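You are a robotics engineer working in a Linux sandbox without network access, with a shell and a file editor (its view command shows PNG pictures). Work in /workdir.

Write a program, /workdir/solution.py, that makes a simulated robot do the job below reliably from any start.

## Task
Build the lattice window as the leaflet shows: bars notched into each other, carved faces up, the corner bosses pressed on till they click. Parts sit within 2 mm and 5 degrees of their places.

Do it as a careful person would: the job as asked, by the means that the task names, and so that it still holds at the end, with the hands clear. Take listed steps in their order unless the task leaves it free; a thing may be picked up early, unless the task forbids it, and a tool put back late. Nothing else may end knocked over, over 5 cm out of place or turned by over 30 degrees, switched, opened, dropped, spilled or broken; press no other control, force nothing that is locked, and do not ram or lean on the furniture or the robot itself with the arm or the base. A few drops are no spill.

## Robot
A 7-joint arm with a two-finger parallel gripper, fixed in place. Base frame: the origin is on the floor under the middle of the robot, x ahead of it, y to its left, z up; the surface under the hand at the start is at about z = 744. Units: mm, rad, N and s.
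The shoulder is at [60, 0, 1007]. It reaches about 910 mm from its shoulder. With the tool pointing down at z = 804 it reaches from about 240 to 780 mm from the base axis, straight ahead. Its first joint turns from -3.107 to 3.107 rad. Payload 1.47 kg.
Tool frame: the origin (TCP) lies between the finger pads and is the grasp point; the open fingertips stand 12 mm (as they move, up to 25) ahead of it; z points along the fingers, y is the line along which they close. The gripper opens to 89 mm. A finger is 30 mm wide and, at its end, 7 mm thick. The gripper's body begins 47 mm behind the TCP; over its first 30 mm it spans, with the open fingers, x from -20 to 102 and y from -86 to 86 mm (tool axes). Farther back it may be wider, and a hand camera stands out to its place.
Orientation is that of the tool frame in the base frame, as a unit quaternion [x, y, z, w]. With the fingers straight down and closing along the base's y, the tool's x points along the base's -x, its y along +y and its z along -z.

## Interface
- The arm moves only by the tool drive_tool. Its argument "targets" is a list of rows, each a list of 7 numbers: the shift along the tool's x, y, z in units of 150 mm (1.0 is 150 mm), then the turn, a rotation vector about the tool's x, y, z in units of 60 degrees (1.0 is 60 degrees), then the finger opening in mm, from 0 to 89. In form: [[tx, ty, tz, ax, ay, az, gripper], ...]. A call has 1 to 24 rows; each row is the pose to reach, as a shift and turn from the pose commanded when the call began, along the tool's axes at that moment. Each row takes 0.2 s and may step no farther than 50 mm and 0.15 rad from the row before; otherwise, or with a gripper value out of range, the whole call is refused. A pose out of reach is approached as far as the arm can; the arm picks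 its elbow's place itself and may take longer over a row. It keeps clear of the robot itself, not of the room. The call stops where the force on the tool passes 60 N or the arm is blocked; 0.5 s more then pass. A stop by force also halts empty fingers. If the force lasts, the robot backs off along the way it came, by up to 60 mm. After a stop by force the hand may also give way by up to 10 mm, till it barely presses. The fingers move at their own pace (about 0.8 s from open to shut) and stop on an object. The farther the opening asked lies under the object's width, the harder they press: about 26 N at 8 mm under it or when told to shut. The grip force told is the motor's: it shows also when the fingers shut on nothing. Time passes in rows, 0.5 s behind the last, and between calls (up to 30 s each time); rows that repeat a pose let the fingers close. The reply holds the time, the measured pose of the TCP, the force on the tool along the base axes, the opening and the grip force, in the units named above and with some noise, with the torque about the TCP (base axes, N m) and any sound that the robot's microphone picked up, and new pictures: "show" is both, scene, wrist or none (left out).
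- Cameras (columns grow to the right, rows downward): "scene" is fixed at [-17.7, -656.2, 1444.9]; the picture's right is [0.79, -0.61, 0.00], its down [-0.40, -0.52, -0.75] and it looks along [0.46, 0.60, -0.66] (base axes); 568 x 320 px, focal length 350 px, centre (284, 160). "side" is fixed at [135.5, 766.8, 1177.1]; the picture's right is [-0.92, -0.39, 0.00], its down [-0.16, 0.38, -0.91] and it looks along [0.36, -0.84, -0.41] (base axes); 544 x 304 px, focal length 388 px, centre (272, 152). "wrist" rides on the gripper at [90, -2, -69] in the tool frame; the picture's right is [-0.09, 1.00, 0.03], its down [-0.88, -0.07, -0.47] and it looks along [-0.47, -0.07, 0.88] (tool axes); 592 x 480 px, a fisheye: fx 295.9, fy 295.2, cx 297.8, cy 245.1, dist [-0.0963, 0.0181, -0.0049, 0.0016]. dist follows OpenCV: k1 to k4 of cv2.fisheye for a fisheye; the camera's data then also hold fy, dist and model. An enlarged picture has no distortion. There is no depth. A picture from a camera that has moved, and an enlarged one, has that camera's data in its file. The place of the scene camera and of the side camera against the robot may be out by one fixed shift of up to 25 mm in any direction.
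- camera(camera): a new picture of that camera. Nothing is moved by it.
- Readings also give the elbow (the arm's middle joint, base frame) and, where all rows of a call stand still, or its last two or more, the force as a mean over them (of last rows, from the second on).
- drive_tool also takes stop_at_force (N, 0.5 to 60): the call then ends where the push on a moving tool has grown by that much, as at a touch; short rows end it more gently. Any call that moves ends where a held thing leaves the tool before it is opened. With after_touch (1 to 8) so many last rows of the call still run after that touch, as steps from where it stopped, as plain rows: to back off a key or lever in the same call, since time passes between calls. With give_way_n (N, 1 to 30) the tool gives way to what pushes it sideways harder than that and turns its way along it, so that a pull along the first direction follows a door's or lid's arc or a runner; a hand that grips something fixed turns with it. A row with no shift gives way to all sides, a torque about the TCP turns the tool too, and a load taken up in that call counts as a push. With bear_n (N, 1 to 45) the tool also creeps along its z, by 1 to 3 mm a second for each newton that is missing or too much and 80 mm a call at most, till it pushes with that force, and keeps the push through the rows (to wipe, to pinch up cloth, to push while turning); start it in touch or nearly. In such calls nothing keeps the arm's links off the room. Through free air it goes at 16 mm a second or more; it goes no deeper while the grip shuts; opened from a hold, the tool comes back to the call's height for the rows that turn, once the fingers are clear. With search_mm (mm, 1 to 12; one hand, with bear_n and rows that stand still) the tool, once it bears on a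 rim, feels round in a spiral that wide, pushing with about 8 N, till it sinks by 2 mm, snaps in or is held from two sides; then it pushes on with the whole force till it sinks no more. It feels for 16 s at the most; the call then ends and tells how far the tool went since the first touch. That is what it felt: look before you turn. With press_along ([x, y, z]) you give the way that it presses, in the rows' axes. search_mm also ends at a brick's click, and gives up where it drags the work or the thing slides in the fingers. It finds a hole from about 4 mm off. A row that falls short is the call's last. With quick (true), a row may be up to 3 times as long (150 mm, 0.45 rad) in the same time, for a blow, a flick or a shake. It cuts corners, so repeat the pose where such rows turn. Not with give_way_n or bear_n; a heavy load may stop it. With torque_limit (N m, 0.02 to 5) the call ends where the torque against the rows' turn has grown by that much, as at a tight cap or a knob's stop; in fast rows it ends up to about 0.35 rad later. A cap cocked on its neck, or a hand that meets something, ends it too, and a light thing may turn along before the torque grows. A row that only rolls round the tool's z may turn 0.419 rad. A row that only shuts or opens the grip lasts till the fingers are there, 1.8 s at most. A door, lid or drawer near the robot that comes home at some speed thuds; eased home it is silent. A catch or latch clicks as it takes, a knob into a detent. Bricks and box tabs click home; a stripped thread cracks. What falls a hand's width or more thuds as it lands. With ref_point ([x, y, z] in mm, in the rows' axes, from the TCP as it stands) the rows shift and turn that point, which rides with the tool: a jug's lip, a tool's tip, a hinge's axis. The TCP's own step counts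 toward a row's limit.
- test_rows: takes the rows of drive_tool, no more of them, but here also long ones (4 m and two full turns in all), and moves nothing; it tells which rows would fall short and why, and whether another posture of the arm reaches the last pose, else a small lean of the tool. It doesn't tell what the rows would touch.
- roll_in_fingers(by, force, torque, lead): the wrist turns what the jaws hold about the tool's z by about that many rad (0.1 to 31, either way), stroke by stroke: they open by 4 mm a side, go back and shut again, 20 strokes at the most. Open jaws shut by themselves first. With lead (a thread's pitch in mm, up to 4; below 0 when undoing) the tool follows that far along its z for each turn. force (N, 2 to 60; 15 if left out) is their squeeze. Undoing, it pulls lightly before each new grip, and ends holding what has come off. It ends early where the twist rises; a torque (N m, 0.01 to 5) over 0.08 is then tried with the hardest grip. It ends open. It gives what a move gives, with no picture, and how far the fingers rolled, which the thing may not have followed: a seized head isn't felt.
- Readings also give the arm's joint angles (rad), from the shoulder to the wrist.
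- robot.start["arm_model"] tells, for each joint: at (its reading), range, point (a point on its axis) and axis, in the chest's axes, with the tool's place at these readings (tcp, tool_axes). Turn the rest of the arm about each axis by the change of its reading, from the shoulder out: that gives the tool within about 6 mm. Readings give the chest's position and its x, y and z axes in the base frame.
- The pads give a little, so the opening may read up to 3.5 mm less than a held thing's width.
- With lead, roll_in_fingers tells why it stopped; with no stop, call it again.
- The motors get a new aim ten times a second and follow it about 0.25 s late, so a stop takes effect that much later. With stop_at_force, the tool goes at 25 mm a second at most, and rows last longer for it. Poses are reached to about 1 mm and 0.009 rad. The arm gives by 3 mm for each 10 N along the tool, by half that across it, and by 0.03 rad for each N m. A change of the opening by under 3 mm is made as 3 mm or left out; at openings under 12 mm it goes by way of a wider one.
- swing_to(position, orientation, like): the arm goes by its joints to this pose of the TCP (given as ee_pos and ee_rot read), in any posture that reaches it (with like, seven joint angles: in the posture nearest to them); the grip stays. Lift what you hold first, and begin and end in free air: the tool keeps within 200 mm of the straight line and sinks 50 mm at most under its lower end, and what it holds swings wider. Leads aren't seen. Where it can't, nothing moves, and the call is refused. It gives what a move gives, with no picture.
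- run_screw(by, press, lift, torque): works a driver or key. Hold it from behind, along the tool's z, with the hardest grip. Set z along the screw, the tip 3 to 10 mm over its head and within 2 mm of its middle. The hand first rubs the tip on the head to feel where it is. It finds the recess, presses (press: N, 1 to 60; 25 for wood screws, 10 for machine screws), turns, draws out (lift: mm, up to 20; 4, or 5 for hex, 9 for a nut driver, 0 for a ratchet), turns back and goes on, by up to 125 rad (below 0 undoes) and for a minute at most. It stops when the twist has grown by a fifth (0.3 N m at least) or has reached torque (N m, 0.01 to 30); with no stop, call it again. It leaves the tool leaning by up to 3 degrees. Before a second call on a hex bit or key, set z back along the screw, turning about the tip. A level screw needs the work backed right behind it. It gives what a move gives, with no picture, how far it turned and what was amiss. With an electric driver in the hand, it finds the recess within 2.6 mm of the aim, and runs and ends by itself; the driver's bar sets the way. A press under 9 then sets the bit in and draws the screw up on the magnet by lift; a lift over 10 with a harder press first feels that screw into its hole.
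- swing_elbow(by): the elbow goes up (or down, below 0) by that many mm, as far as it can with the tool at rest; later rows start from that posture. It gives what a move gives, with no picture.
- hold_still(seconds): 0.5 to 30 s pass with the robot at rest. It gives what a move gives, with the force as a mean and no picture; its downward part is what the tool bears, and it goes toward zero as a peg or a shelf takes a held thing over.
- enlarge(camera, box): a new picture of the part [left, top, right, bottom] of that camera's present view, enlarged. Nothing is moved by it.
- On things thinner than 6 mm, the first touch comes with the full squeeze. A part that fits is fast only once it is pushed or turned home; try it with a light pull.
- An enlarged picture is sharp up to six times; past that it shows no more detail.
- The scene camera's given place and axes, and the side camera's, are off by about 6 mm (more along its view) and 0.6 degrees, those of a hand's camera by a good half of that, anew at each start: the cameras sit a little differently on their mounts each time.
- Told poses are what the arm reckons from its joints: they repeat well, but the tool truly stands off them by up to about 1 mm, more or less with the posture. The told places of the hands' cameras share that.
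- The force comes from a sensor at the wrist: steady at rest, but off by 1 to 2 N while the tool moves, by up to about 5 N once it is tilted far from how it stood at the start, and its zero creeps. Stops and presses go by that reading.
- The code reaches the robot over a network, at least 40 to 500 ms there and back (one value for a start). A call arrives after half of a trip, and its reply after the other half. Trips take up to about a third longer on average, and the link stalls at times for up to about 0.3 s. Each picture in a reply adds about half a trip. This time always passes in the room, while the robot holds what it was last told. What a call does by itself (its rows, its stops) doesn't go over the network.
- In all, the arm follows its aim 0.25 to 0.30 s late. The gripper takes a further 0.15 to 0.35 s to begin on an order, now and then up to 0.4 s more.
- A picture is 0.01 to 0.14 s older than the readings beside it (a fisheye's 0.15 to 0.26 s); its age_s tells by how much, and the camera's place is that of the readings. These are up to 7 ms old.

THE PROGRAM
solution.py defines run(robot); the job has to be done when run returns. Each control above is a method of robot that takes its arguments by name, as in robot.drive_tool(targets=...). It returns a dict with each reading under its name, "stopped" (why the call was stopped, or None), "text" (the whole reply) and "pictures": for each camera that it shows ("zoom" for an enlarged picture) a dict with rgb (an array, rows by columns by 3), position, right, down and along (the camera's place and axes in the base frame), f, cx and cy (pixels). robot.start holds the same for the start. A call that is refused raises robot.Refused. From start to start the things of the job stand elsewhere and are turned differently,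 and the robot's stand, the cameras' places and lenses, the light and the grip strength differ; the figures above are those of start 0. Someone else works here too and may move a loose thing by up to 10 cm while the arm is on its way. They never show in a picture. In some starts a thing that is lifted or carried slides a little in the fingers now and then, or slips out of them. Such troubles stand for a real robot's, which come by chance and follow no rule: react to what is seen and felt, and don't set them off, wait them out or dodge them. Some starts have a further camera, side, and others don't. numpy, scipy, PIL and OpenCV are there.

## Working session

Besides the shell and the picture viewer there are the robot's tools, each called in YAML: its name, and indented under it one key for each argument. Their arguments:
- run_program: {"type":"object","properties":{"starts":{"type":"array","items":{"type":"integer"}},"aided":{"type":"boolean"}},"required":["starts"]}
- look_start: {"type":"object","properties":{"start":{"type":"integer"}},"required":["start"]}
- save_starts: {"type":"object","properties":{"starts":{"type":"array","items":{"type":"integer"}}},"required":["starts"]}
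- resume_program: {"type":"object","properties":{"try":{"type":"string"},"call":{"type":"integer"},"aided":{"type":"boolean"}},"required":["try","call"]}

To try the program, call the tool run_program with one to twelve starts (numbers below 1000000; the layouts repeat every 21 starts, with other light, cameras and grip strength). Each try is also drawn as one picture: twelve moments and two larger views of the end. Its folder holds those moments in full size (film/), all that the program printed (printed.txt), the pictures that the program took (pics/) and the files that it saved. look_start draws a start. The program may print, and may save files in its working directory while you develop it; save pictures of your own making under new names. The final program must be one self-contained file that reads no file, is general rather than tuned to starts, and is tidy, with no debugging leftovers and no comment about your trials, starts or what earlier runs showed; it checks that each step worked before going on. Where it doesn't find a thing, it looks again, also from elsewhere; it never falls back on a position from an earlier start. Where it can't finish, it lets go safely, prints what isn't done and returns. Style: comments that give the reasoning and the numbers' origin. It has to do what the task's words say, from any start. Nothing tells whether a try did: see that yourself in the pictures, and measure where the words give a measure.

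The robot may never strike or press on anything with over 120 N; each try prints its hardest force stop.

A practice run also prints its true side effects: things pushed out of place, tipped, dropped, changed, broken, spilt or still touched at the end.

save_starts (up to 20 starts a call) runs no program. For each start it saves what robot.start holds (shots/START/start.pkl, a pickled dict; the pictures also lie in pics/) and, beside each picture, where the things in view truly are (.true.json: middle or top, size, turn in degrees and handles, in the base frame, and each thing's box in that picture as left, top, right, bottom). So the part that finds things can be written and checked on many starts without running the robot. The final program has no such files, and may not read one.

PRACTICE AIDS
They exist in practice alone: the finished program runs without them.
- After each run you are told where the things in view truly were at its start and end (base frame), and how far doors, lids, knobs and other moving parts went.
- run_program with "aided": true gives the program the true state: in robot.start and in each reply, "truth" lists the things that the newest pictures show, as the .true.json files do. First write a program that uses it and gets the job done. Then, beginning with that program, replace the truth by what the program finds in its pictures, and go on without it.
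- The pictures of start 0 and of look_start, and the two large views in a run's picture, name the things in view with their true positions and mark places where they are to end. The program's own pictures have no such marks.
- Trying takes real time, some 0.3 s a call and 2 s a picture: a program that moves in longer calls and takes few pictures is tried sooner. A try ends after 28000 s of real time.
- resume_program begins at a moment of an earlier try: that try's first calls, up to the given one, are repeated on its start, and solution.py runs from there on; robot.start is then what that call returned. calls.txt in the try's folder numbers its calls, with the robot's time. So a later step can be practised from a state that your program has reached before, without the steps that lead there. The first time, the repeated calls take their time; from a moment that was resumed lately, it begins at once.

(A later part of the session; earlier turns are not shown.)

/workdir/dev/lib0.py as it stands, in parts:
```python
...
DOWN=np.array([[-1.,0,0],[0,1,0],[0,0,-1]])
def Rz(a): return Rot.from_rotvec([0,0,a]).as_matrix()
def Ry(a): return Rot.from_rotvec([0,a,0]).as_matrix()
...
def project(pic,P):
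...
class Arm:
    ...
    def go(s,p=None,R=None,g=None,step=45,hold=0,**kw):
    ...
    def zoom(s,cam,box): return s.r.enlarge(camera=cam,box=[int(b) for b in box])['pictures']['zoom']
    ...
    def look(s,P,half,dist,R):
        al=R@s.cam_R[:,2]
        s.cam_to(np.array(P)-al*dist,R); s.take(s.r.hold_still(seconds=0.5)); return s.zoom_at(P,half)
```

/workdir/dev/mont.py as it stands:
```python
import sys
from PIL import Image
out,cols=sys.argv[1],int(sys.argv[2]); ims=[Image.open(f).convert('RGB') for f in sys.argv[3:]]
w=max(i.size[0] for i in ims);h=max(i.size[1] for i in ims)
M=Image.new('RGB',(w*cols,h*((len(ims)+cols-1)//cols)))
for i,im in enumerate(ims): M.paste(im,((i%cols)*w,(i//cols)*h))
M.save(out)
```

```bash
cd /workdir; head -62 runs/004_start0/printed.txt | cut -c1-190 | grep -v '^$'; P=runs/004_start0/pics; python3 dev/mont.py pics/a.png 5 $(ls $P/*zoom.png) $(ls $P/*wrist.png | tail -2 | head -1); python3 -c "
from PIL import Image
im=Image.open('pics/a.png'); im.resize((im.size[0]//2,im.size[1]//2),Image.LANCZOS).save('pics/a.png')"
```

```text
turn 3.0 err [ 0.4 -0.3 -0.4] [-0.004  0.001 -0.003] F [0.0, 0.3, 0.2] op 88.8 q [-0.002, -0.248, 0.232, 2.199, 0.056, 1.189, -1.365]
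turn 6.0 err [ 0.  -0.1  0. ] [ 0.     0.    -0.002] F [0.0, 0.0, 0.1] op 88.8 q [-0.311, -0.3, 0.278, 2.241, 0.087, 1.192, -0.073]
look 8.5 err [-0.774 -0.618 -0.353] [-0.004  0.004 -0.001] F [0.1, 0.0, 0.0] op 88.8 q [-0.319, -0.513, 0.003, 2.594, 0.22, 0.648, -0.464]
look 11.1 err [-0.347 -0.718 -0.892] [ 0.     0.    -0.002] F [-0.3, 0.1, -0.1] op 88.8 q [-0.328, 0.119, 0.119, 1.833, -0.016, 1.19, -0.202]
look 14.7 err [-0.055 -0.325 -0.145] [-0.    -0.004 -0.003] F [-0.2, 0.0, 0.0] op 88.8 q [-0.398, -0.049, 0.045, 2.028, 0.332, 1.171, -1.682]
look 18.0 err [-0.281 -0.31  -0.195] [-0.    -0.004  0.002] F [0.1, 0.1, 0.3] op 88.8 q [-0.262, -0.105, 0.129, 2.059, 0.084, 1.258, -2.464]
look 21.2 err [-0.248 -0.696 -0.264] [ 0.003 -0.004 -0.   ] F [-0.1, 0.5, 0.4] op 88.8 q [-0.129, 0.065, 0.349, 1.991, -0.33, 1.196, -1.14]
look 27.6 err [-0.083 -0.358  0.255] [-0.003  0.001  0.   ] F [-0.2, 0.0, 0.2] op 88.8 q [-0.56, -0.323, 0.431, 2.304, -0.157, 0.99, 1.138]
look 31.6 err [-0.203  0.269 -0.495] [ 0.001 -0.002 -0.   ] F [0.0, 0.2, -0.1] op 88.8 q [-0.726, -0.232, 0.499, 2.161, 0.044, 1.255, 2.344]
look 35.0 err [-0.744  0.234 -0.464] [-0.003 -0.003  0.   ] F [-0.4, 0.0, 0.1] op 88.8 q [-0.791, 0.087, 0.199, 1.948, 0.246, 1.276, 0.918]
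look 38.0 err [-0.248 -0.159 -0.28 ] [-0.003  0.    -0.   ] F [-0.2, 0.1, 0.2] op 88.8 q [-0.435, 0.279, 0.459, 1.998, -0.161, 0.899, 1.71]
look 40.5 err [-0.548 -0.059 -0.38 ] [-0.003  0.     0.001] F [-0.3, 0.0, 0.0] op 88.8 q [-0.611, 0.353, 0.319, 1.88, -0.14, 0.932, 1.374]
look 43.3 err [-0.048  0.341 -0.38 ] [-0.003  0.     0.001] F [-0.2, 0.1, 0.0] op 88.8 q [-0.78, -0.216, 0.293, 2.546, 0.084, 0.803, 1.049]
look 46.1 err [ 0.252 -0.059  0.32 ] [-0.003  0.     0.001] F [0.0, 0.0, -0.1] op 88.8 q [-0.524, -0.412, 0.524, 2.674, 0.269, 0.846, 1.384]
look 50.2 err [-0.18  0.28  0.12] [-0.002  0.002 -0.002] F [-0.1, 0.0, 0.0] op 88.8 q [-0.279, -0.302, 0.237, 2.623, 0.094, 0.815, -0.113]
look 53.6 err [0.52 0.88 0.02] [-0.002  0.002 -0.002] F [-0.2, 0.1, -0.2] op 88.8 q [-0.461, -0.133, -0.031, 2.471, -0.009, 0.805, -0.483]
look 58.6 err [ 0.105  0.084 -0.18 ] [-0.001 -0.001 -0.001] F [-0.2, 0.1, -0.2] op 88.8 q [-0.311, -0.126, -0.127, 2.463, -0.024, 0.801, -2.018]
look 61.3 err [ 0.005 -0.016 -0.38 ] [-0.001 -0.001 -0.001] F [-0.3, 0.1, 0.1] op 88.8 q [-0.168, -0.255, 0.178, 2.588, 0.059, 0.805, -1.635]
look 64.1 err [-0.095 -0.316 -0.48 ] [-0.004 -0.001 -0.004] F [-0.3, 0.1, -0.1] op 88.8 q [-0.152, 0.347, 0.175, 1.871, -0.077, 0.929, -1.539]
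look 66.7 err [-0.295 -0.416  0.02 ] [-0.004 -0.001 -0.004] F [0.0, 0.0, 0.0] op 88.8 q [-0.374, 0.421, 0.089, 1.756, -0.047, 0.965, -1.864]
look 69.7 err [ 0.158 -0.256 -0.38 ] [-0.003 -0.003 -0.001] F [-0.1, -0.1, -0.2] op 88.8 q [-0.363, 0.412, 0.257, 1.785, -0.127, 0.958, -2.45]
low 73.2 err [0.6 0.1 0.4] [ 0.     0.003 -0.005] F [-0.1, -0.2, 0.1] op 88.8 q [-0.152, -0.045, 0.471, 2.644, 0.04, 0.541, -1.283]
hold 74.2 err [0.3 0.1 0.5] [ 0.     0.003 -0.002] F [-0.2, 0.2, 0.1] op 88.8 q [-0.152, -0.047, 0.471, 2.646, 0.042, 0.539, -1.285]
hold 75.3 err [0.3 0.1 0.5] [ 0.     0.003 -0.002] F [-0.3, -0.3, 0.2] op 88.8 q [-0.152, -0.047, 0.471, 2.646, 0.042, 0.539, -1.285]
hold 76.4 err [0.3 0.1 0.5] [ 0.     0.003 -0.002] F [0.1, 0.0, 0.1] op 88.8 q [-0.152, -0.047, 0.471, 2.646, 0.042, 0.539, -1.285]
[0.3, 0, 0] 77.2 err [0.  0.1 0.5] [ 0.     0.003 -0.002] F [-0.7, -0.1, 0.1] op 88.8 q [-0.152, -0.047, 0.471, 2.646, 0.042, 0.539, -1.285]
[0.3, 0, 0] 78.0 err [-0.3  0.1  0.5] [ 0.     0.003 -0.002] F [-0.4, -0.3, 0.0] op 88.8 q [-0.152, -0.047, 0.471, 2.646, 0.042, 0.539, -1.285]
[0.3, 0, 0] 78.8 err [ 0.3 -0.5  0.7] [ 0.     0.003 -0.002] F [-0.2, -0.2, 0.1] op 88.8 q [-0.154, -0.045, 0.469, 2.644, 0.04, 0.539, -1.286]
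[-0.3, 0, 0] 79.6 err [ 0.5 -0.4  0.7] [ 0.     0.003 -0.002] F [-0.2, -0.2, 0.0] op 88.8 q [-0.154, -0.045, 0.469, 2.644, 0.04, 0.539, -1.286]
[-0.3, 0, 0] 80.4 err [0.  0.3 0.3] [ 0.     0.003 -0.002] F [-0.1, 0.0, 0.2] op 88.8 q [-0.152, -0.047, 0.471, 2.646, 0.042, 0.538, -1.285]
[-0.3, 0, 0] 81.2 err [0.4 0.2 0.3] [ 0.     0.003 -0.002] F [-0.1, -0.1, 0.2] op 88.8 q [-0.152, -0.047, 0.471, 2.646, 0.042, 0.539, -1.285]
[0, 0.3, 0] 82.0 err [ 0.4 -0.1  0.3] [ 0.     0.003 -0.002] F [0.0, 0.2, 0.0] op 88.8 q [-0.152, -0.047, 0.471, 2.646, 0.042, 0.539, -1.285]
[0, 0.3, 0] 82.8 err [ 0.4 -0.4  0.3] [ 0.     0.003 -0.002] F [-0.2, 0.2, 0.1] op 88.8 q [-0.152, -0.047, 0.471, 2.646, 0.042, 0.539, -1.285]
[0, 0.3, 0] 83.6 err [ 0.4 -0.7  0.3] [ 0.     0.003 -0.002] F [-0.1, 0.1, 0.1] op 88.8 q [-0.152, -0.047, 0.471, 2.646, 0.042, 0.539, -1.285]
[0, -0.3, 0] 84.4 err [ 0.4 -0.4  0.3] [ 0.     0.003 -0.002] F [0.0, -0.1, -0.1] op 88.8 q [-0.152, -0.047, 0.471, 2.646, 0.042, 0.539, -1.285]
[0, -0.3, 0] 85.2 err [ 0.4 -0.1  0.3] [ 0.     0.003 -0.002] F [0.0, 0.0, 0.1] op 88.8 q [-0.152, -0.047, 0.471, 2.646, 0.042, 0.539, -1.285]
[0, -0.3, 0] 86.0 err [0.4 0.2 0.3] [ 0.     0.003 -0.002] F [-0.2, 0.0, -0.1] op 88.8 q [-0.152, -0.047, 0.471, 2.646, 0.042, 0.539, -1.285]
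g 88.3 err [-0.3 -0.1  0.1] [ 0.     0.003 -0.002] F [-0.2, 0.2, 0.0] op 88.8 q [-0.157, 0.024, 0.466, 2.656, -0.023, 0.464, -1.237]
STOP stopped in row 14: the force on the tool changed by as much as was asked; the commanded pose now lies on the row's line, as far along as the tool got
t: 91.7
ee_pos: [400.2, 110.0, 756.4]
ee_rot: [0.708, 0.706, 0.0, 0.0]
wrist_force: [0.0, 0.1, 0.3]
moment: [0.01, -0.02, 0.01]
opening: 88.8
grasp_force: 0.1
joint angles: [-0.148, 0.117, 0.438, 2.656, -0.133, 0.382, -1.157]
elbow: [144.1, 9.9, 1292.0]
joints allow a turn about the tool's z of: [4.363, -2.618]
chest position: [0.1, -0.1, 1007.0]
chest axes: [[1.0, 0.0, 0.0], [0.0, 1.0, 0.0], [0.0, 0.0, 1.0]]
stopped in row 14: the force on the tool changed by as much as was asked; the commanded pose now lies on the row's line, as far along as the tool got
89 [400.2 110.  756.4] [0.0, 0.1, 0.3]
89 [400.2 110.  756.4] [0.0, 0.3, 0.4]
up 93.5 err [-0.7 -0.2 -0.8] [ 0.     0.003 -0.   ] F [0.2, 0.0, -0.3] op 88.8 q [-0.161, 0.026, 0.469, 2.658, -0.024, 0.461, -1.237]
g 96.5 err [-0.3 -0.3 -0.6] [ 0.     0.003 -0.   ] F [-0.3, -0.2, -0.3] op 70.0 q [-0.161, 0.026, 0.468, 2.656, -0.026, 0.463, -1.236]
STOP stopped in row 11: the force on the tool changed by as much as was asked; the commanded pose now lies on the row's line, as far along as the tool got
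70 [400.4 109.7 762.7] [-1.0, 0.0, 1.4]
70 [400.4 109.7 762.7] [0.1, -0.2, 0.0]
up 101.1 err [-0.7  0.8 -0.3] [0. 0. 0.] F [-0.3, 0.0, -0.1] op 70.0 q [-0.159, 0.026, 0.469, 2.656, -0.024, 0.463, -1.234]
g 103.8 err [-0.4  0.8 -0.1] [0. 0. 0.] F [-0.2, -0.2, 0.1] op 56.0 q [-0.159, 0.026, 0.469, 2.656, -0.026, 0.463, -1.234]
```

View /workdir/pics/a.png

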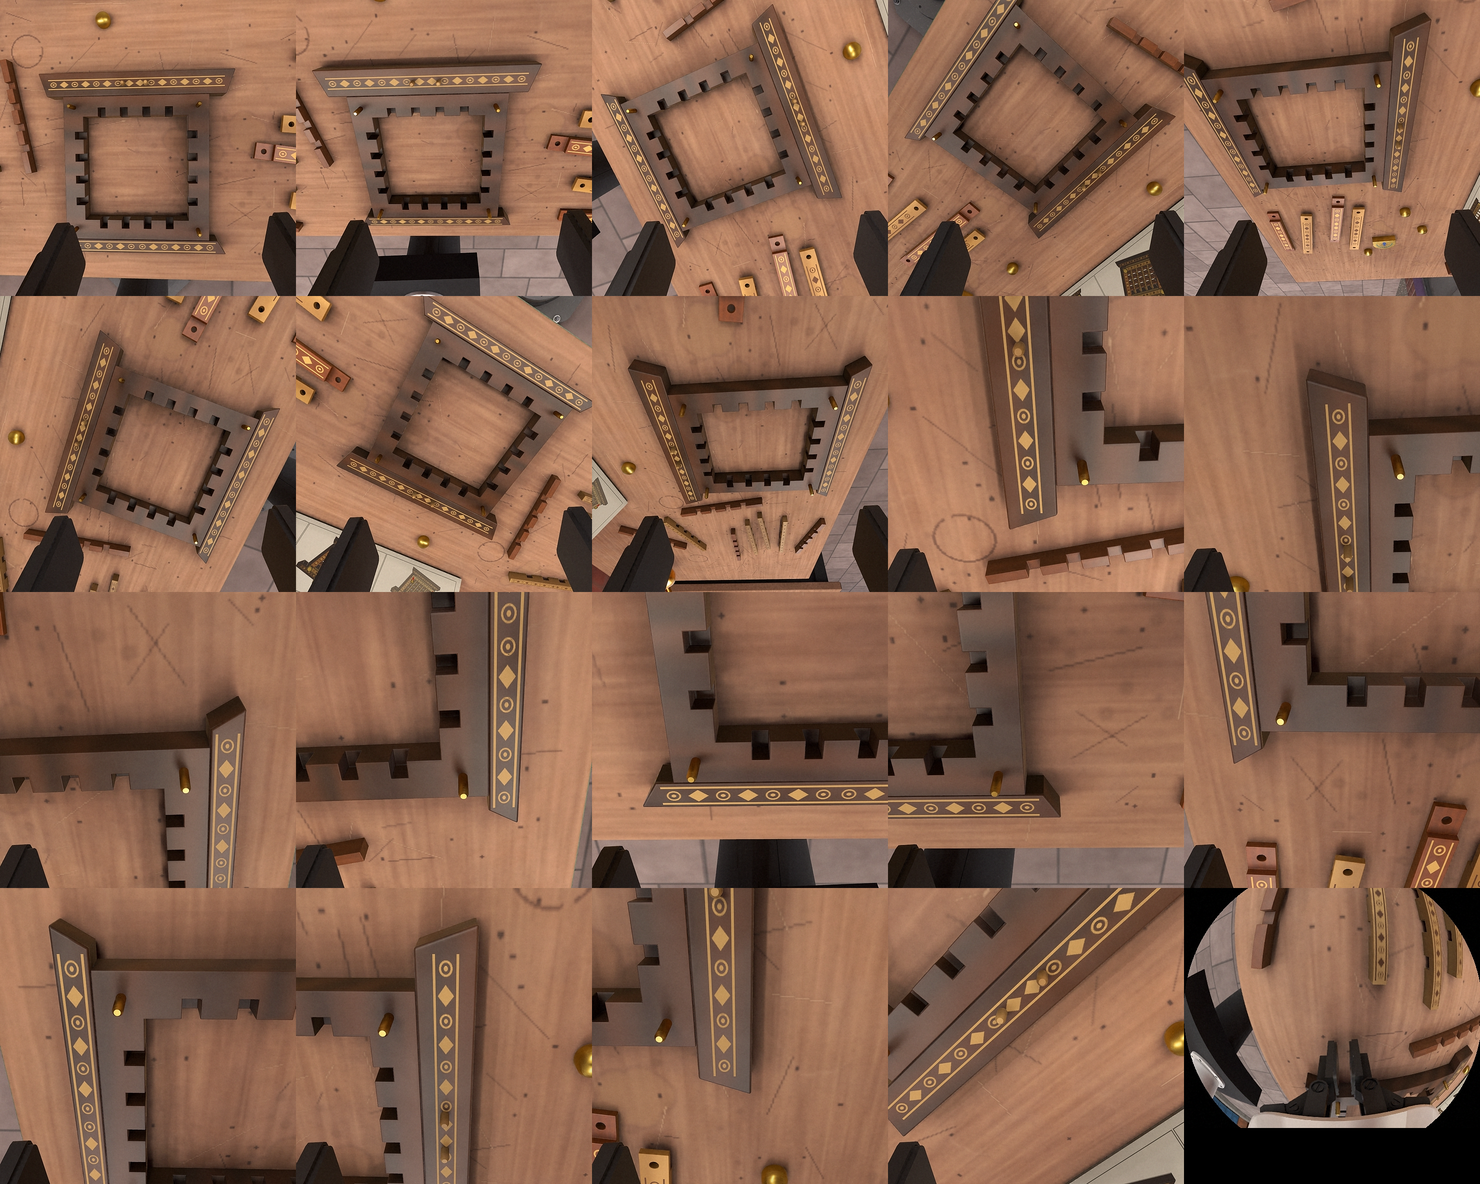

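```bash
cd /workdir
python3 -c "
import pickle, json, glob, numpy as np
for s in range(20):
    th={}
    for f in glob.glob(f'shots/{s}/pics/*.true.json'):
        for t in json.load(open(f))['things']: th[(t['name'],tuple(t['centre']))]=t
    out=[]
    for t in th.values():
        c=t['centre']; r=np.hypot(c[0]-60,c[1]); az=np.degrees(np.arctan2(c[1],c[0]-60))
        if r>705 or r<330: out.append('%s(%d,%d r%d rel%d)'%(t['name'][:4],c[0],c[1],r,abs((t['yaw']-az+90)%180-90)))
    print(s,' '.join(out))
"
cat > dev/util.py <<'EOF'
import json,glob,numpy as np,cv2
def load(f):
    p=json.load(open(f.replace('.png','.json')))
    for k in ('position','right','down','along'): p[k]=np.array(p[k])
    p['rgb']=cv2.imread(f)[:,:,::-1].copy(); return p
def loadall(run,pat='*zoom.png'): return [load(f) for f in sorted(glob.glob(f'/workdir/runs/{run}/pics/{pat}'),key=lambda s:int(s.split('/')[-1].split('_')[0]))]
def save(f,im): cv2.imwrite(f,np.ascontiguousarray(im[:,:,::-1]) if im.ndim==3 else im)
def mont(ims,cols):
    h=max(i.shape[0] for i in ims);w=max(i.shape[1] for i in ims)
    M=np.zeros((h*((len(ims)+cols-1)//cols),w*cols,3),np.uint8)
    for k,i in enumerate(ims):
        if i.ndim==2: i=np.dstack([i]*3)
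        M[k//cols*h:k//cols*h+i.shape[0],k%cols*w:k%cols*w+i.shape[1]]=i
    return M
EOF
cat > dev/ba.py <<'EOF'
# SIFT bundle adjustment with free camera poses near hand-eye-corrected told poses
import sys; sys.path.insert(0,'/workdir/dev')
from util import *; from lib0 import *
from scipy.optimize import least_squares
from scipy.sparse import lil_matrix
np.set_printoptions(precision=3,suppress=True,linewidth=200)
def bundle(V,maxn=1500):
    sift=cv2.SIFT_create(contrastThreshold=0.015); K=[]
    for v in V:
        k,d=sift.detectAndCompute(cv2.cvtColor(v['rgb'],cv2.COLOR_RGB2GRAY),None); K.append((np.array([x.pt for x in k])-0.25,d))
    C=np.array([v['position'] for v in V]); R=np.array([Rot.from_matrix(np.stack([v['right'],v['down'],v['along']],1)).as_matrix() for v in V])
    f=np.array([v['f'] for v in V]); c=np.array([[v['cx'],v['cy']] for v in V])
    M=[]
    for i in range(len(V)):
        for j in range(i):
            m=[a for a,b in cv2.BFMatcher().knnMatch(K[i][1],K[j][1],k=2) if a.distance<0.7*b.distance]
            M+=[(i,j,*K[i][0][a.queryIdx],*K[j][0][a.trainIdx]) for a in m]
    M=np.array(M); n=len(V)
    def cams(x):
        e=x[7:].reshape(n,6)
        return C+R@x[:3]+e[:,:3], Rot.from_rotvec(e[:,3:]/300).as_matrix()@R@Rot.from_rotvec(x[3:6]/300).as_matrix(), f*(1+x[6]/300)
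    def tri(x,M):
        C2,R2,f2=cams(x); I=M[:,0].astype(int);J=M[:,1].astype(int)
        def ray(I,u):
            d=np.einsum('nij,nj->ni',R2[I],np.c_[(u+0.5-c[I])/f2[I,None],np.ones(len(I))]); return d/np.linalg.norm(d,axis=1)[:,None]
        a,b=ray(I,M[:,2:4]),ray(J,M[:,4:6]); w=np.cross(a,b); s=np.linalg.norm(w,axis=1); d=C2[J]-C2[I]
        t=np.einsum('ni,ni->n',np.cross(d,b),w)/s**2
        return np.einsum('ni,ni->n',d,w)/s, C2[I]+a*t[:,None], s
    x=np.zeros(7+6*n); e,P,s=tri(x,M); M=M[(abs(e)<10)&(abs(P[:,2]-ZT-10)<35)&(s>0.2)]; print(len(M))
    table=np.zeros(len(M),bool)
    for it,(pw,fs) in enumerate([(30,1),(3,.3),(0.5,.15),(0.5,.1)]):
        def res(x):
            e,P,s=tri(x,M); rob=lambda e: np.sign(e)*fs*np.sqrt(np.log1p((e/fs)**2))
            z=P[table,2]; z=(z-np.average(z,weights=s[table]**2))*s[table] if table.any() else z
            return np.r_[rob(e),rob(z),x[7:]*pw,x[6]*FW]
        x=least_squares(res,x,max_nfev=25).x; e,P,s=tri(x,M)
        h,b=np.histogram(P[abs(e)<.5,2],bins=np.arange(ZT-12,ZT+10,.5)); z0=b[h.argmax()]+.25
        table=(abs(P[:,2]-z0)*s<0.8)&(abs(e)<.5)
        print(x[:7],np.median(abs(e)),z0,table.sum(),x[7:].reshape(n,6).std(0))
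    C2,R2,f2=cams(x)
    for v,a,b,g in zip(V,C2,R2,f2): v.update(position=a,right=b[:,0],down=b[:,1],along=b[:,2],f=g,cx=v['cx']-.5,cy=v['cy']-.5)
    print('table',np.median(P[table,2])); h,b=np.histogram(P[(abs(e)<.2)&(s>.4),2],bins=np.arange(ZT+12,ZT+40,.25)); print('top',b[h.argmax()]+.125)
    return V
ZT=744; FW=0.01
if __name__=='__main__':
    V=bundle(loadall('004_start0')); pickle.dump(V,open('/workdir/dev/v004.pkl','wb'))
EOF
time python3 dev/ba.py
```

```text
0 dark(745,235 r724 rel61)
1 dark(807,155 r762 rel61) peac(584,-496 r721 rel44) corn(703,-421 r768 rel6)
2 pale(290,153 r276 rel59) dark(744,339 r763 rel44)
3 dark(360,-44 r303 rel75) cros(687,-424 r756 rel55) peac(704,-351 r733 rel19)
4 cros(819,138 r771 rel48)
5 dark(637,-446 r729 rel32) dark(738,345 r760 rel47) peac(719,-266 r710 rel48) corn(755,-385 r794 rel77)
6 
7 dark(368,40 r310 rel89) pale(782,355 r804 rel10)
8 dark(721,282 r718 rel61) cros(773,423 r829 rel55) peac(775,-249 r757 rel52) corn(768,27 r708 rel83)
9 dark(700,460 r788 rel53) dark(808,368 r833 rel81) corn(822,-226 r794 rel11)
10 dark(808,120 r757 rel9) corn(644,-427 r723 rel5)
11 dark(350,67 r297 rel77) dark(726,312 r735 rel58) peac(729,-341 r750 rel7)
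12 side(777,245 r757 rel3) peac(714,-423 r778 rel52)
13 side(754,170 r714 rel53) cros(896,216 r863 rel10) peac(672,-424 r744 rel69) corn(729,-453 r807 rel80) corn(672,-490 r783 rel61)
14 dark(309,196 r316 rel46) pale(718,345 r742 rel47)
15 dark(842,97 r787 rel30) cros(614,-572 r796 rel49) peac(662,-507 r787 rel45) corn(681,-338 r707 rel76)
16 dark(746,407 r797 rel65) pale(666,365 r707 rel77) peac(716,-419 r778 rel52)
17 side(637,468 r742 rel67) peac(756,-299 r757 rel86)
18 dark(533,-610 r771 rel50) side(790,69 r733 rel53) peac(651,-505 r777 rel44)
19 pale(645,469 r749 rel45) corn(342,-29 r283 rel70) corn(760,-98 r706 rel30)
2480
[ 3.414 -1.586 -1.107 -0.629 -0.703 -0.431  0.439] 0.23385440781064099 744.25 1471 [0.011 0.008 0.003 0.009 0.012 0.005]
[ 3.414 -1.536 -1.078 -0.592 -0.673 -0.312  0.328] 0.1877743799858792 744.25 1484 [0.057 0.064 0.077 0.053 0.05  0.038]
[ 3.389 -1.451 -0.678 -0.457 -0.619 -0.41  -0.113] 0.18619246682807733 744.25 1472 [0.099 0.147 0.165 0.119 0.074 0.096]
[ 3.406 -1.476 -0.754 -0.457 -0.636 -0.387 -0.001] 0.1879621973088676 744.25 1467 [0.084 0.134 0.146 0.108 0.063 0.094]
table 744.1211929066592
top 767.875
real	0m10.215s
user	0m18.835s
sys	0m0.268s
```

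```bash
cd /workdir; cat >> dev/util.py <<'EOF'
from lib0 import project,Rz
def orth(v,o,ex,ey,xr,yr,res):
    X,Y=np.meshgrid(np.arange(xr[0],xr[1],res),np.arange(yr[1],yr[0],-res))
    u=project(v,np.array(o)+X[...,None]*ex+Y[...,None]*ey).astype(np.float32)
    return cv2.remap(v['rgb'],u[...,0],u[...,1],cv2.INTER_CUBIC)
def grid(im,xr,yr,res,st=10):
    im=im.copy(); g=im.copy()
    for x in range(int(np.ceil(xr[0]/st))*st,int(xr[1]),st):
        c=int(round((x-xr[0])/res)); cv2.line(g,(c,0),(c,im.shape[0]),(0,255,255),1)
    for y in range(int(np.ceil(yr[0]/st))*st,int(yr[1]),st):
        r=int(round((yr[1]-y)/res)); cv2.line(g,(0,r),(im.shape[1],r),(0,255,255),1)
    im=cv2.addWeighted(im,.8,g,.2,0)
    for x in range(int(np.ceil(xr[0]/st))*st,int(xr[1]),st): cv2.putText(im,str(x),(int((x-xr[0])/res)+2,12),0,.4,(255,255,255))
    for y in range(int(np.ceil(yr[0]/st))*st,int(yr[1]),st): cv2.putText(im,str(y),(0,int((yr[1]-y)/res)-2),0,.4,(255,255,255))
    return im
EOF
cat > dev/t1.py <<'EOF'
from util import *; import pickle
V=pickle.load(open('/workdir/dev/v004.pkl','rb'))
I=np.eye(3)
ims=[orth(v,[495,-85,767.8],I[0],I[1],(-170,170),(-170,170),.25) for v in V[:8]]
m=np.median(ims,0).astype(np.uint8); g=cv2.cvtColor(np.max(ims,0),cv2.COLOR_RGB2GRAY)
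b=cv2.morphologyEx((g>112).astype(np.uint8),cv2.MORPH_OPEN,cv2.getStructuringElement(cv2.MORPH_ELLIPSE,(81,81))); n,l=cv2.connectedComponents(b); r=cv2.minAreaRect(np.argwhere(l==l[680,680])[:,::-1].astype(np.float32)); print(r)
o=np.array([495-170+r[0][0]/4,-85+170-r[0][1]/4,767.8]); a=-np.radians((r[2]+45)%90-45); print(o,a)
R=Rz(a)*0.984
A=grid(np.median([orth(v,o,-R[:,1],R[:,0],(-20,160),(-150,150),.25) for v in V[:8]],0).astype(np.uint8),(-20,160),(-150,150),.25)
B=grid(orth(V[16],o+[0,0,4],R[:,1],R[:,0],(-10,160),(70,150),.15),(-10,160),(70,150),.15)
C=grid(orth(V[15],o+[0,0,4],R[:,1],R[:,0],(-10,160),(-140,-40),.15),(-10,160),(-140,-40),.15)
D=np.vstack([B,C])[:1200]
save('/workdir/pics/a.png',np.hstack([A,D]))
EOF
cd dev; python3 t1.py
```

```text
((594.0945434570312, 582.89306640625), (578.431640625, 559.0027465820312), 3.5875158309936523)
[473.52363586 -60.7232666  767.8       ] -0.06261396321825967
```

View /workdir/pics/a.png

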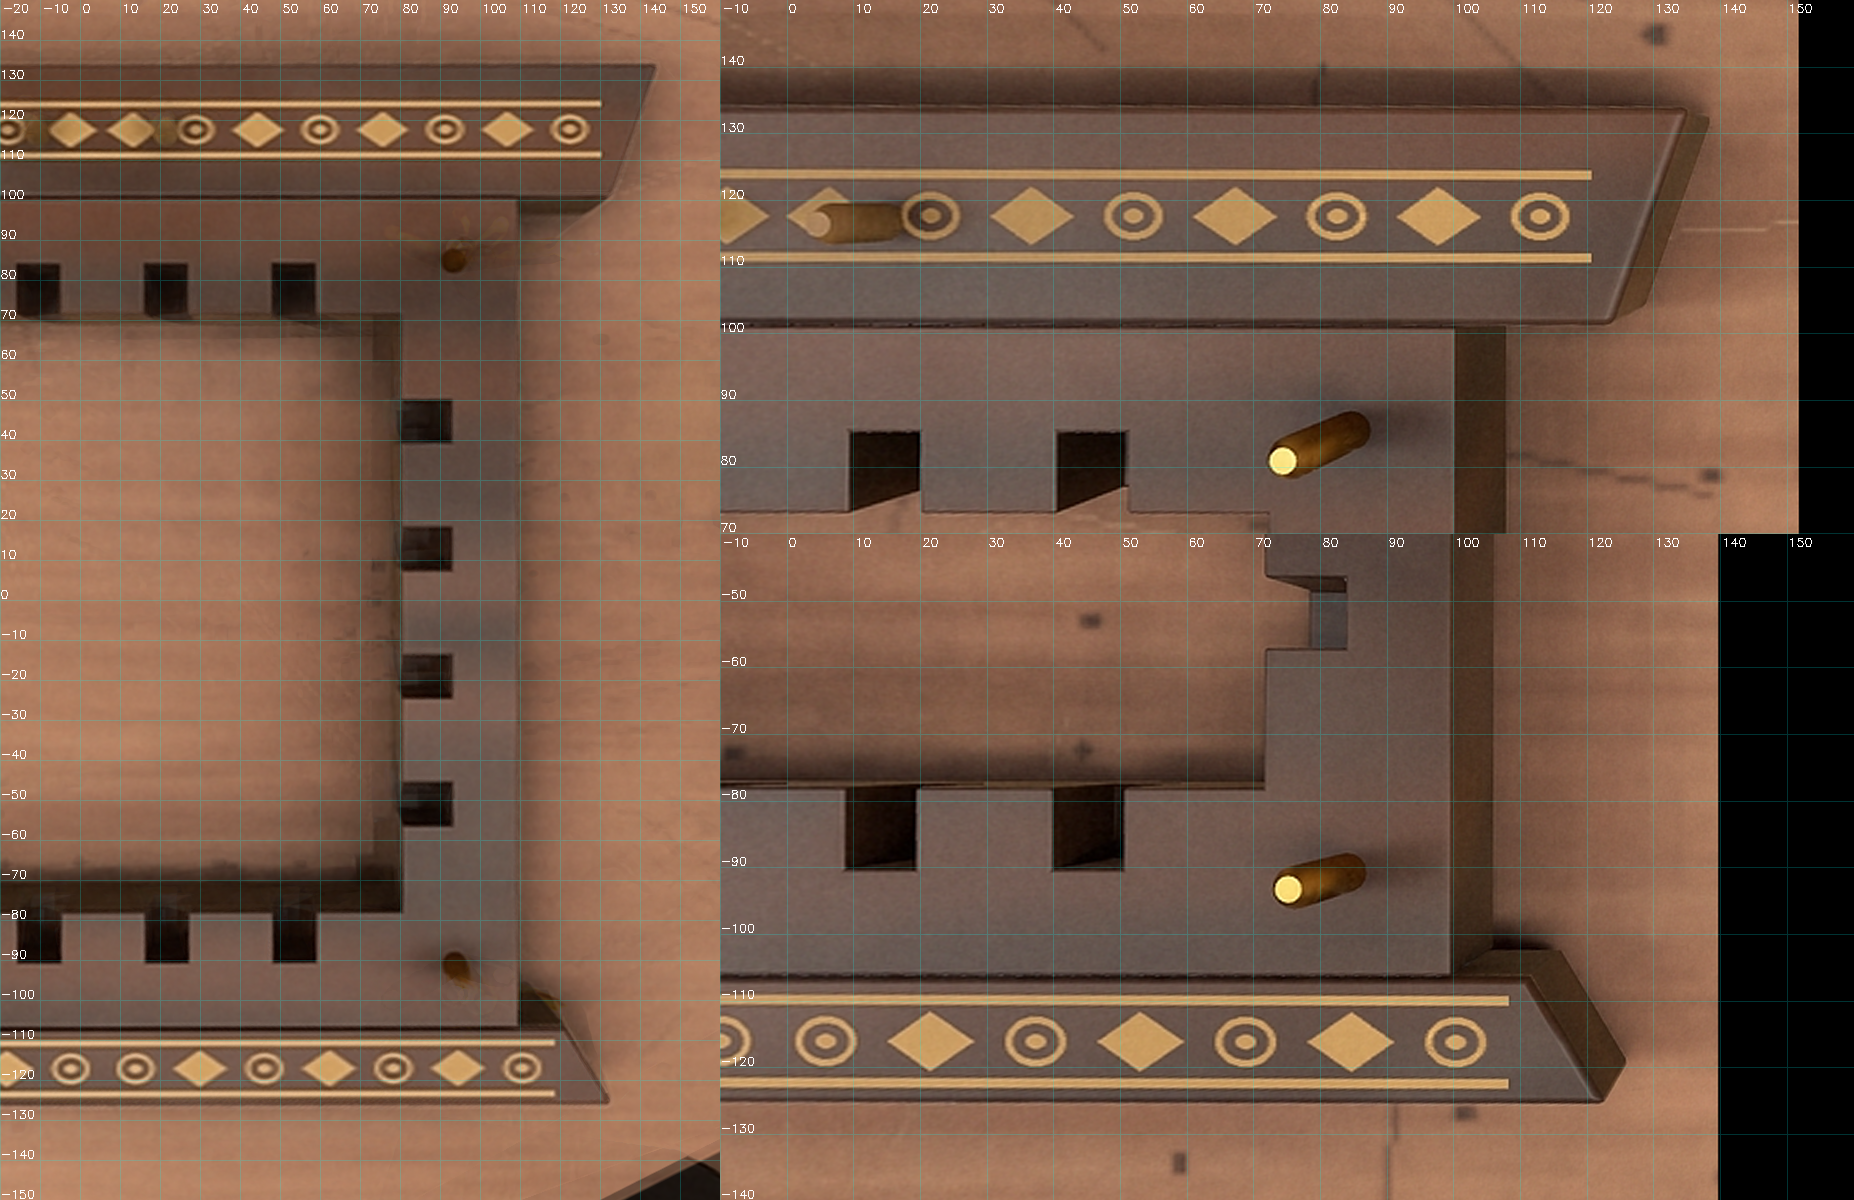

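```bash
cd /workdir
cat dev/lib0.py > solution.py; cat >> solution.py <<'EOF'
OUT=Rz(np.pi)@DOWN
def run(robot):
    a=Arm(robot)
    a.go([450,100,1000],Rz(np.pi/2)@OUT)
    def four(P,half,dist,L):
        for yaw,tilt in L:
            a.look(P,half,dist,Rz(yaw)@OUT@Ry(tilt))
    four([556,108,756],90,190,[(1.7,0.45),(1.7,-0.2),(0.14,0.2),(-1.43,-0.1)])
    four([661,228,756],90,190,[(-1.3,0.1),(0.3,0.45),(0.3,0.0),(1.8,0.1),(2.9,-0.3)])
    a.go([450,100,1000],Rz(np.pi/2)@OUT)
    four([464,-333,752],105,210,[(2.1,-0.3),(1.4,0.1),(-0.2,0.45),(-0.2,-0.1),(-1.8,0.1)])
    four([388,-378,752],105,210,[(-1.8,0.1),(-0.2,0.45),(-0.2,-0.2),(1.4,0.1)])
    four([566,-452,752],38,190,[(1.5,-0.2),(0,0.45),(-1.5,0.0),(-3.0,-0.2)])
    four([612,-311,752],22,190,[(-3.0,-0.5),(-1.5,0.0),(0,0.45),(1.5,-0.3)])
    a.go([450,100,900],Rz(np.pi/2)@OUT)
    a.go([380,100,800])
    for g in (89,56,24,10):
        a.go(g=g,hold=5); a.zoom('wrist',[60,250,540,270])
EOF
```

```text
(no output)
```

run_program:
  starts: [0]

```text
start 0: the program ran to its end; ended at 115 s after 90 calls; force stops 0; side effects: none; picture: runs/005_start0/film.png
truly, at the start (base frame, mm): dark lattice bar middle [369.0, 274.0, 752.0], turned -107.0 degrees; pale lattice bar middle [432.0, 257.0, 752.0], turned 87.0 degrees; dark lattice bar middle [556.0, 108.0, 752.0], turned 8.0 degrees; pale lattice bar middle [507.0, 264.0, 752.0], turned -88.0 degrees; dark lattice bar middle [551.0, 304.0, 752.0], turned 88.0 degrees; pale lattice bar middle [474.0, 234.0, 752.0], turned -86.0 degrees; dark lattice bar middle [745.0, 235.0, 752.0], turned -43.0 degrees; pale lattice bar middle [661.0, 228.0, 752.0], turned -73.0 degrees; side moulding middle [331.0, -368.0, 750.0],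 turned 84.0 degrees; cross moulding middle [388.0, -378.0, 750.0], turned -103.0 degrees; side moulding middle [464.0, -333.0, 750.0], turned -101.0 degrees; cross moulding middle [504.0, -371.0, 750.0], turned -99.0 degrees; peacock crest middle [566.0, -452.0, 751.0], turned -179.0 degrees; corner boss middle [524.0, -507.0, 752.0], turned 175.0 degrees; corner boss middle [687.0, -31.0, 752.0], turned 81.0 degrees; corner boss middle [612.0, -311.0, 752.0], turned -23.0 degrees
truly, at the end (base frame, mm): dark lattice bar middle [369.0, 274.0, 752.0], turned -107.0 degrees; pale lattice bar middle [432.0, 257.0, 752.0], turned 87.0 degrees; dark lattice bar middle [556.0, 108.0, 752.0], turned 8.0 degrees; pale lattice bar middle [507.0, 264.0, 752.0], turned -88.0 degrees; dark lattice bar middle [551.0, 304.0, 752.0], turned 88.0 degrees; pale lattice bar middle [474.0, 234.0, 752.0], turned -86.0 degrees; dark lattice bar middle [745.0, 235.0, 752.0], turned -43.0 degrees; pale lattice bar middle [661.0, 228.0, 752.0], turned -73.0 degrees; side moulding middle [331.0, -368.0, 750.0], turned 84.0 degrees; cross moulding middle [388.0, -378.0, 750.0], turned -103.0 degrees; side moulding middle [464.0, -333.0, 750.0], turned -101.0 degrees; cross moulding middle [504.0, -371.0, 750.0], turned -99.0 degrees; peacock crest middle [566.0, -452.0, 751.0], turned -179.0 degrees; corner boss middle [524.0, -507.0, 752.0], turned 175.0 degrees; corner boss middle [687.0, -31.0, 752.0], turned 81.0 degrees; corner boss middle [612.0, -311.0, 752.0], turned -23.0 degrees
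```

```bash
cd /workdir/dev; cat > t2.py <<'EOF'
from util import *; from lib0 import *
V=loadall('005_start0')
for v in V:
    R=Rot.from_matrix(np.stack([v['right'],v['down'],v['along']],1)).as_matrix()
    v['position']=v['position']+R@[3.41,-1.48,-.75]; b=R@Rot.from_rotvec(np.array([-.457,-.636,-.387])/300).as_matrix()
    v.update(right=b[:,0],down=b[:,1],along=b[:,2],cx=v['cx']-.5,cy=v['cy']-.5)
pickle.dump(V,open('v005.pkl','wb'))
def o(i,c,yaw,h,xr,yr,res):
    R=Rz(np.radians(yaw))*.984
    return grid(orth(V[i],[*c,744.15+h*.984],R[:,0],R[:,1],xr,yr,res),xr,yr,res)
A=np.vstack([o(0,(556,108),8,16,(-20,110),(-10,10),.125),o(5,(661,228),-73,16,(-20,110),(-10,10),.125),o(11,(464,-333),-101,12,(-20,110),(-16,16),.125),o(15,(388,-378),-103,12,(-20,110),(-16,16),.125)])
B=o(19,(566,-452),-179,14,(-35,35),(-30,30),.125)
C=V[22]['rgb'][160:432,16:576]
D=np.hstack([cv2.resize(v['rgb'],(400,400),interpolation=cv2.INTER_AREA) for v in V[-4:]])
save('/workdir/pics/a.png',np.vstack([np.hstack([A,np.vstack([B,C])]),D]))
EOF
python3 t2.py
```

```text
Traceback (most recent call last):
  File "/workdir/dev/t2.py", line 15, in <module>
    save('/workdir/pics/a.png',np.vstack([np.hstack([A,np.vstack([B,C])]),D]))
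                                          ~~~~~~~~~^^^^^^^^^^^^^^^^^^^^^^
ValueError: all the input array dimensions except for the concatenation axis must match exactly, but along dimension 0, the array at index 0 has size 832 and the array at index 1 has size 752
```

View /workdir/pics/a.png

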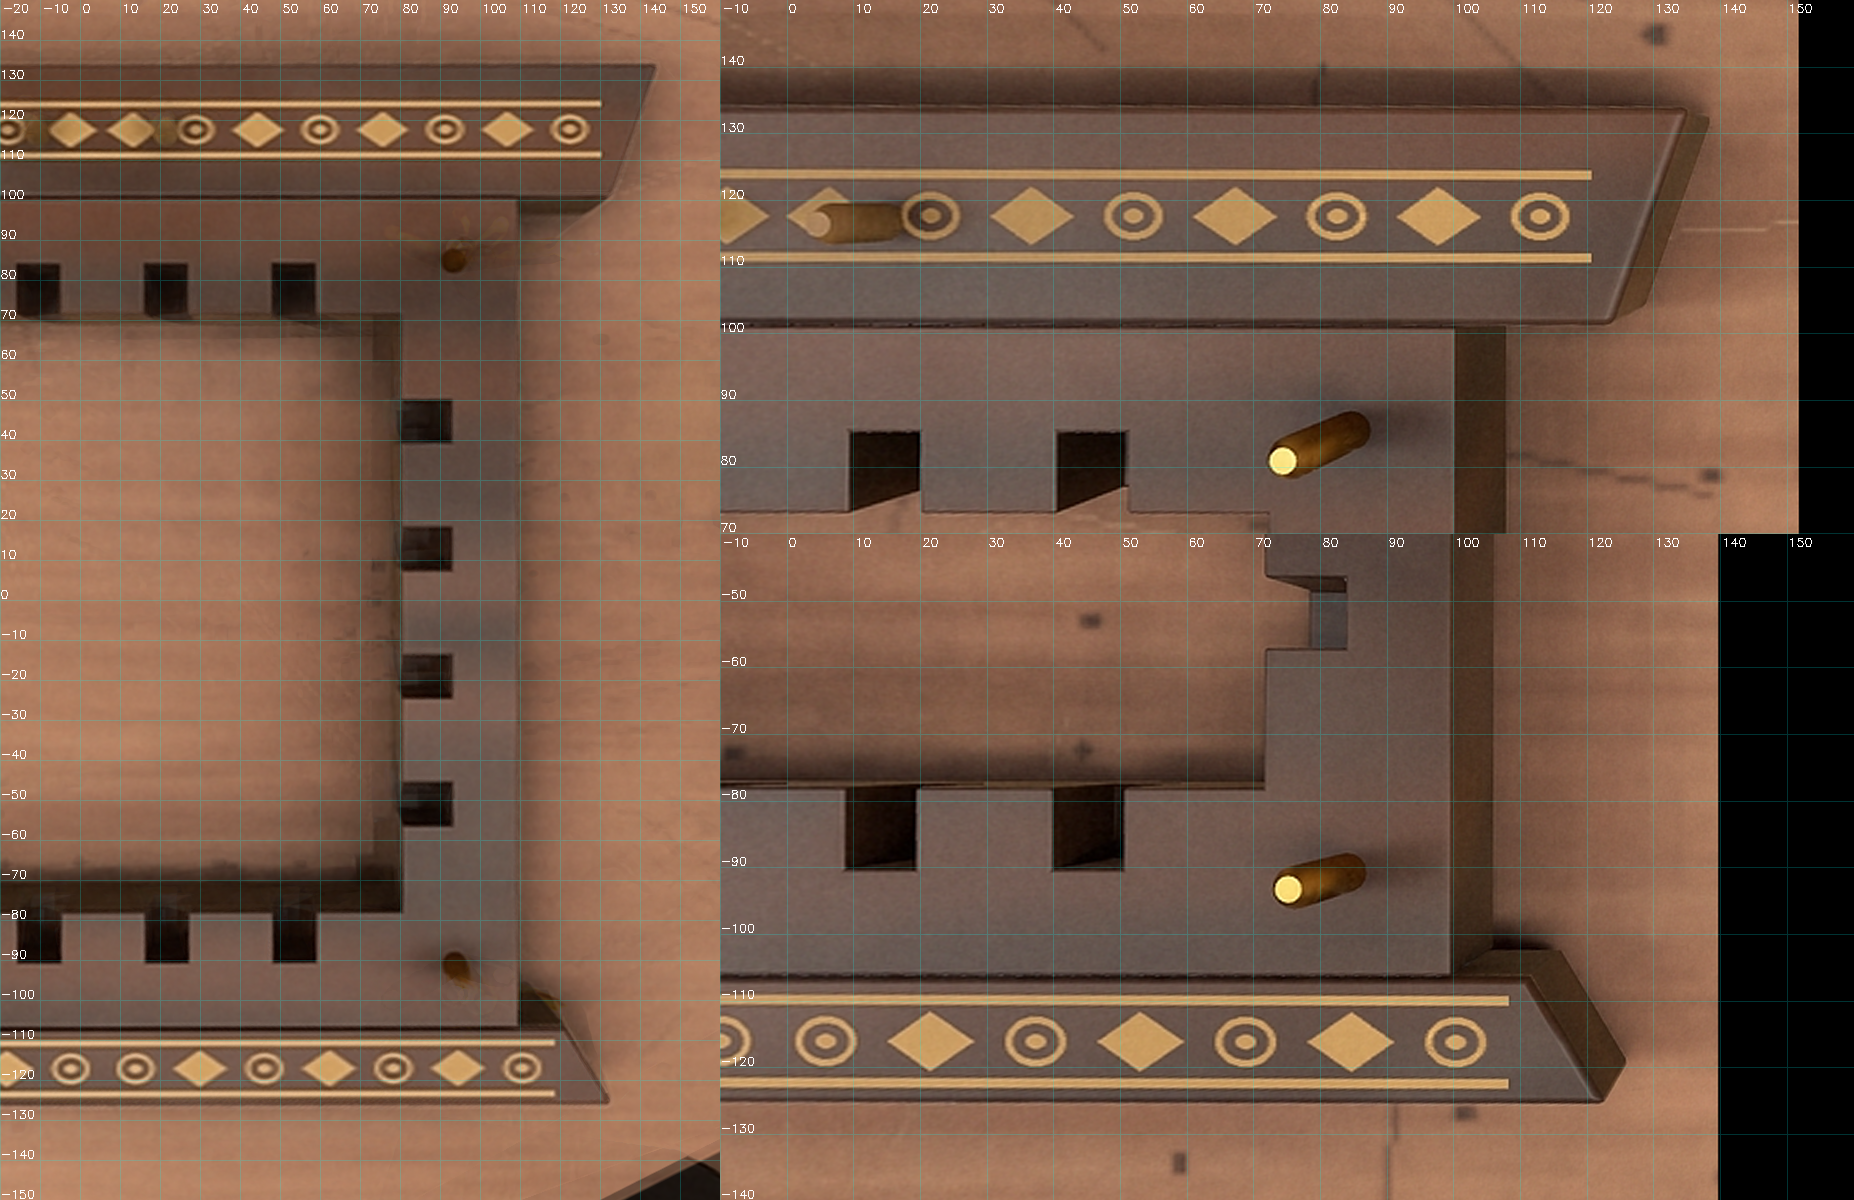

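```bash
cd /workdir/dev; rm ../pics/a.png; sed -i 's/\[160:432,16:576\]/[120:472,16:576]/' t2.py; python3 t2.py
```

```text
(no output)
```

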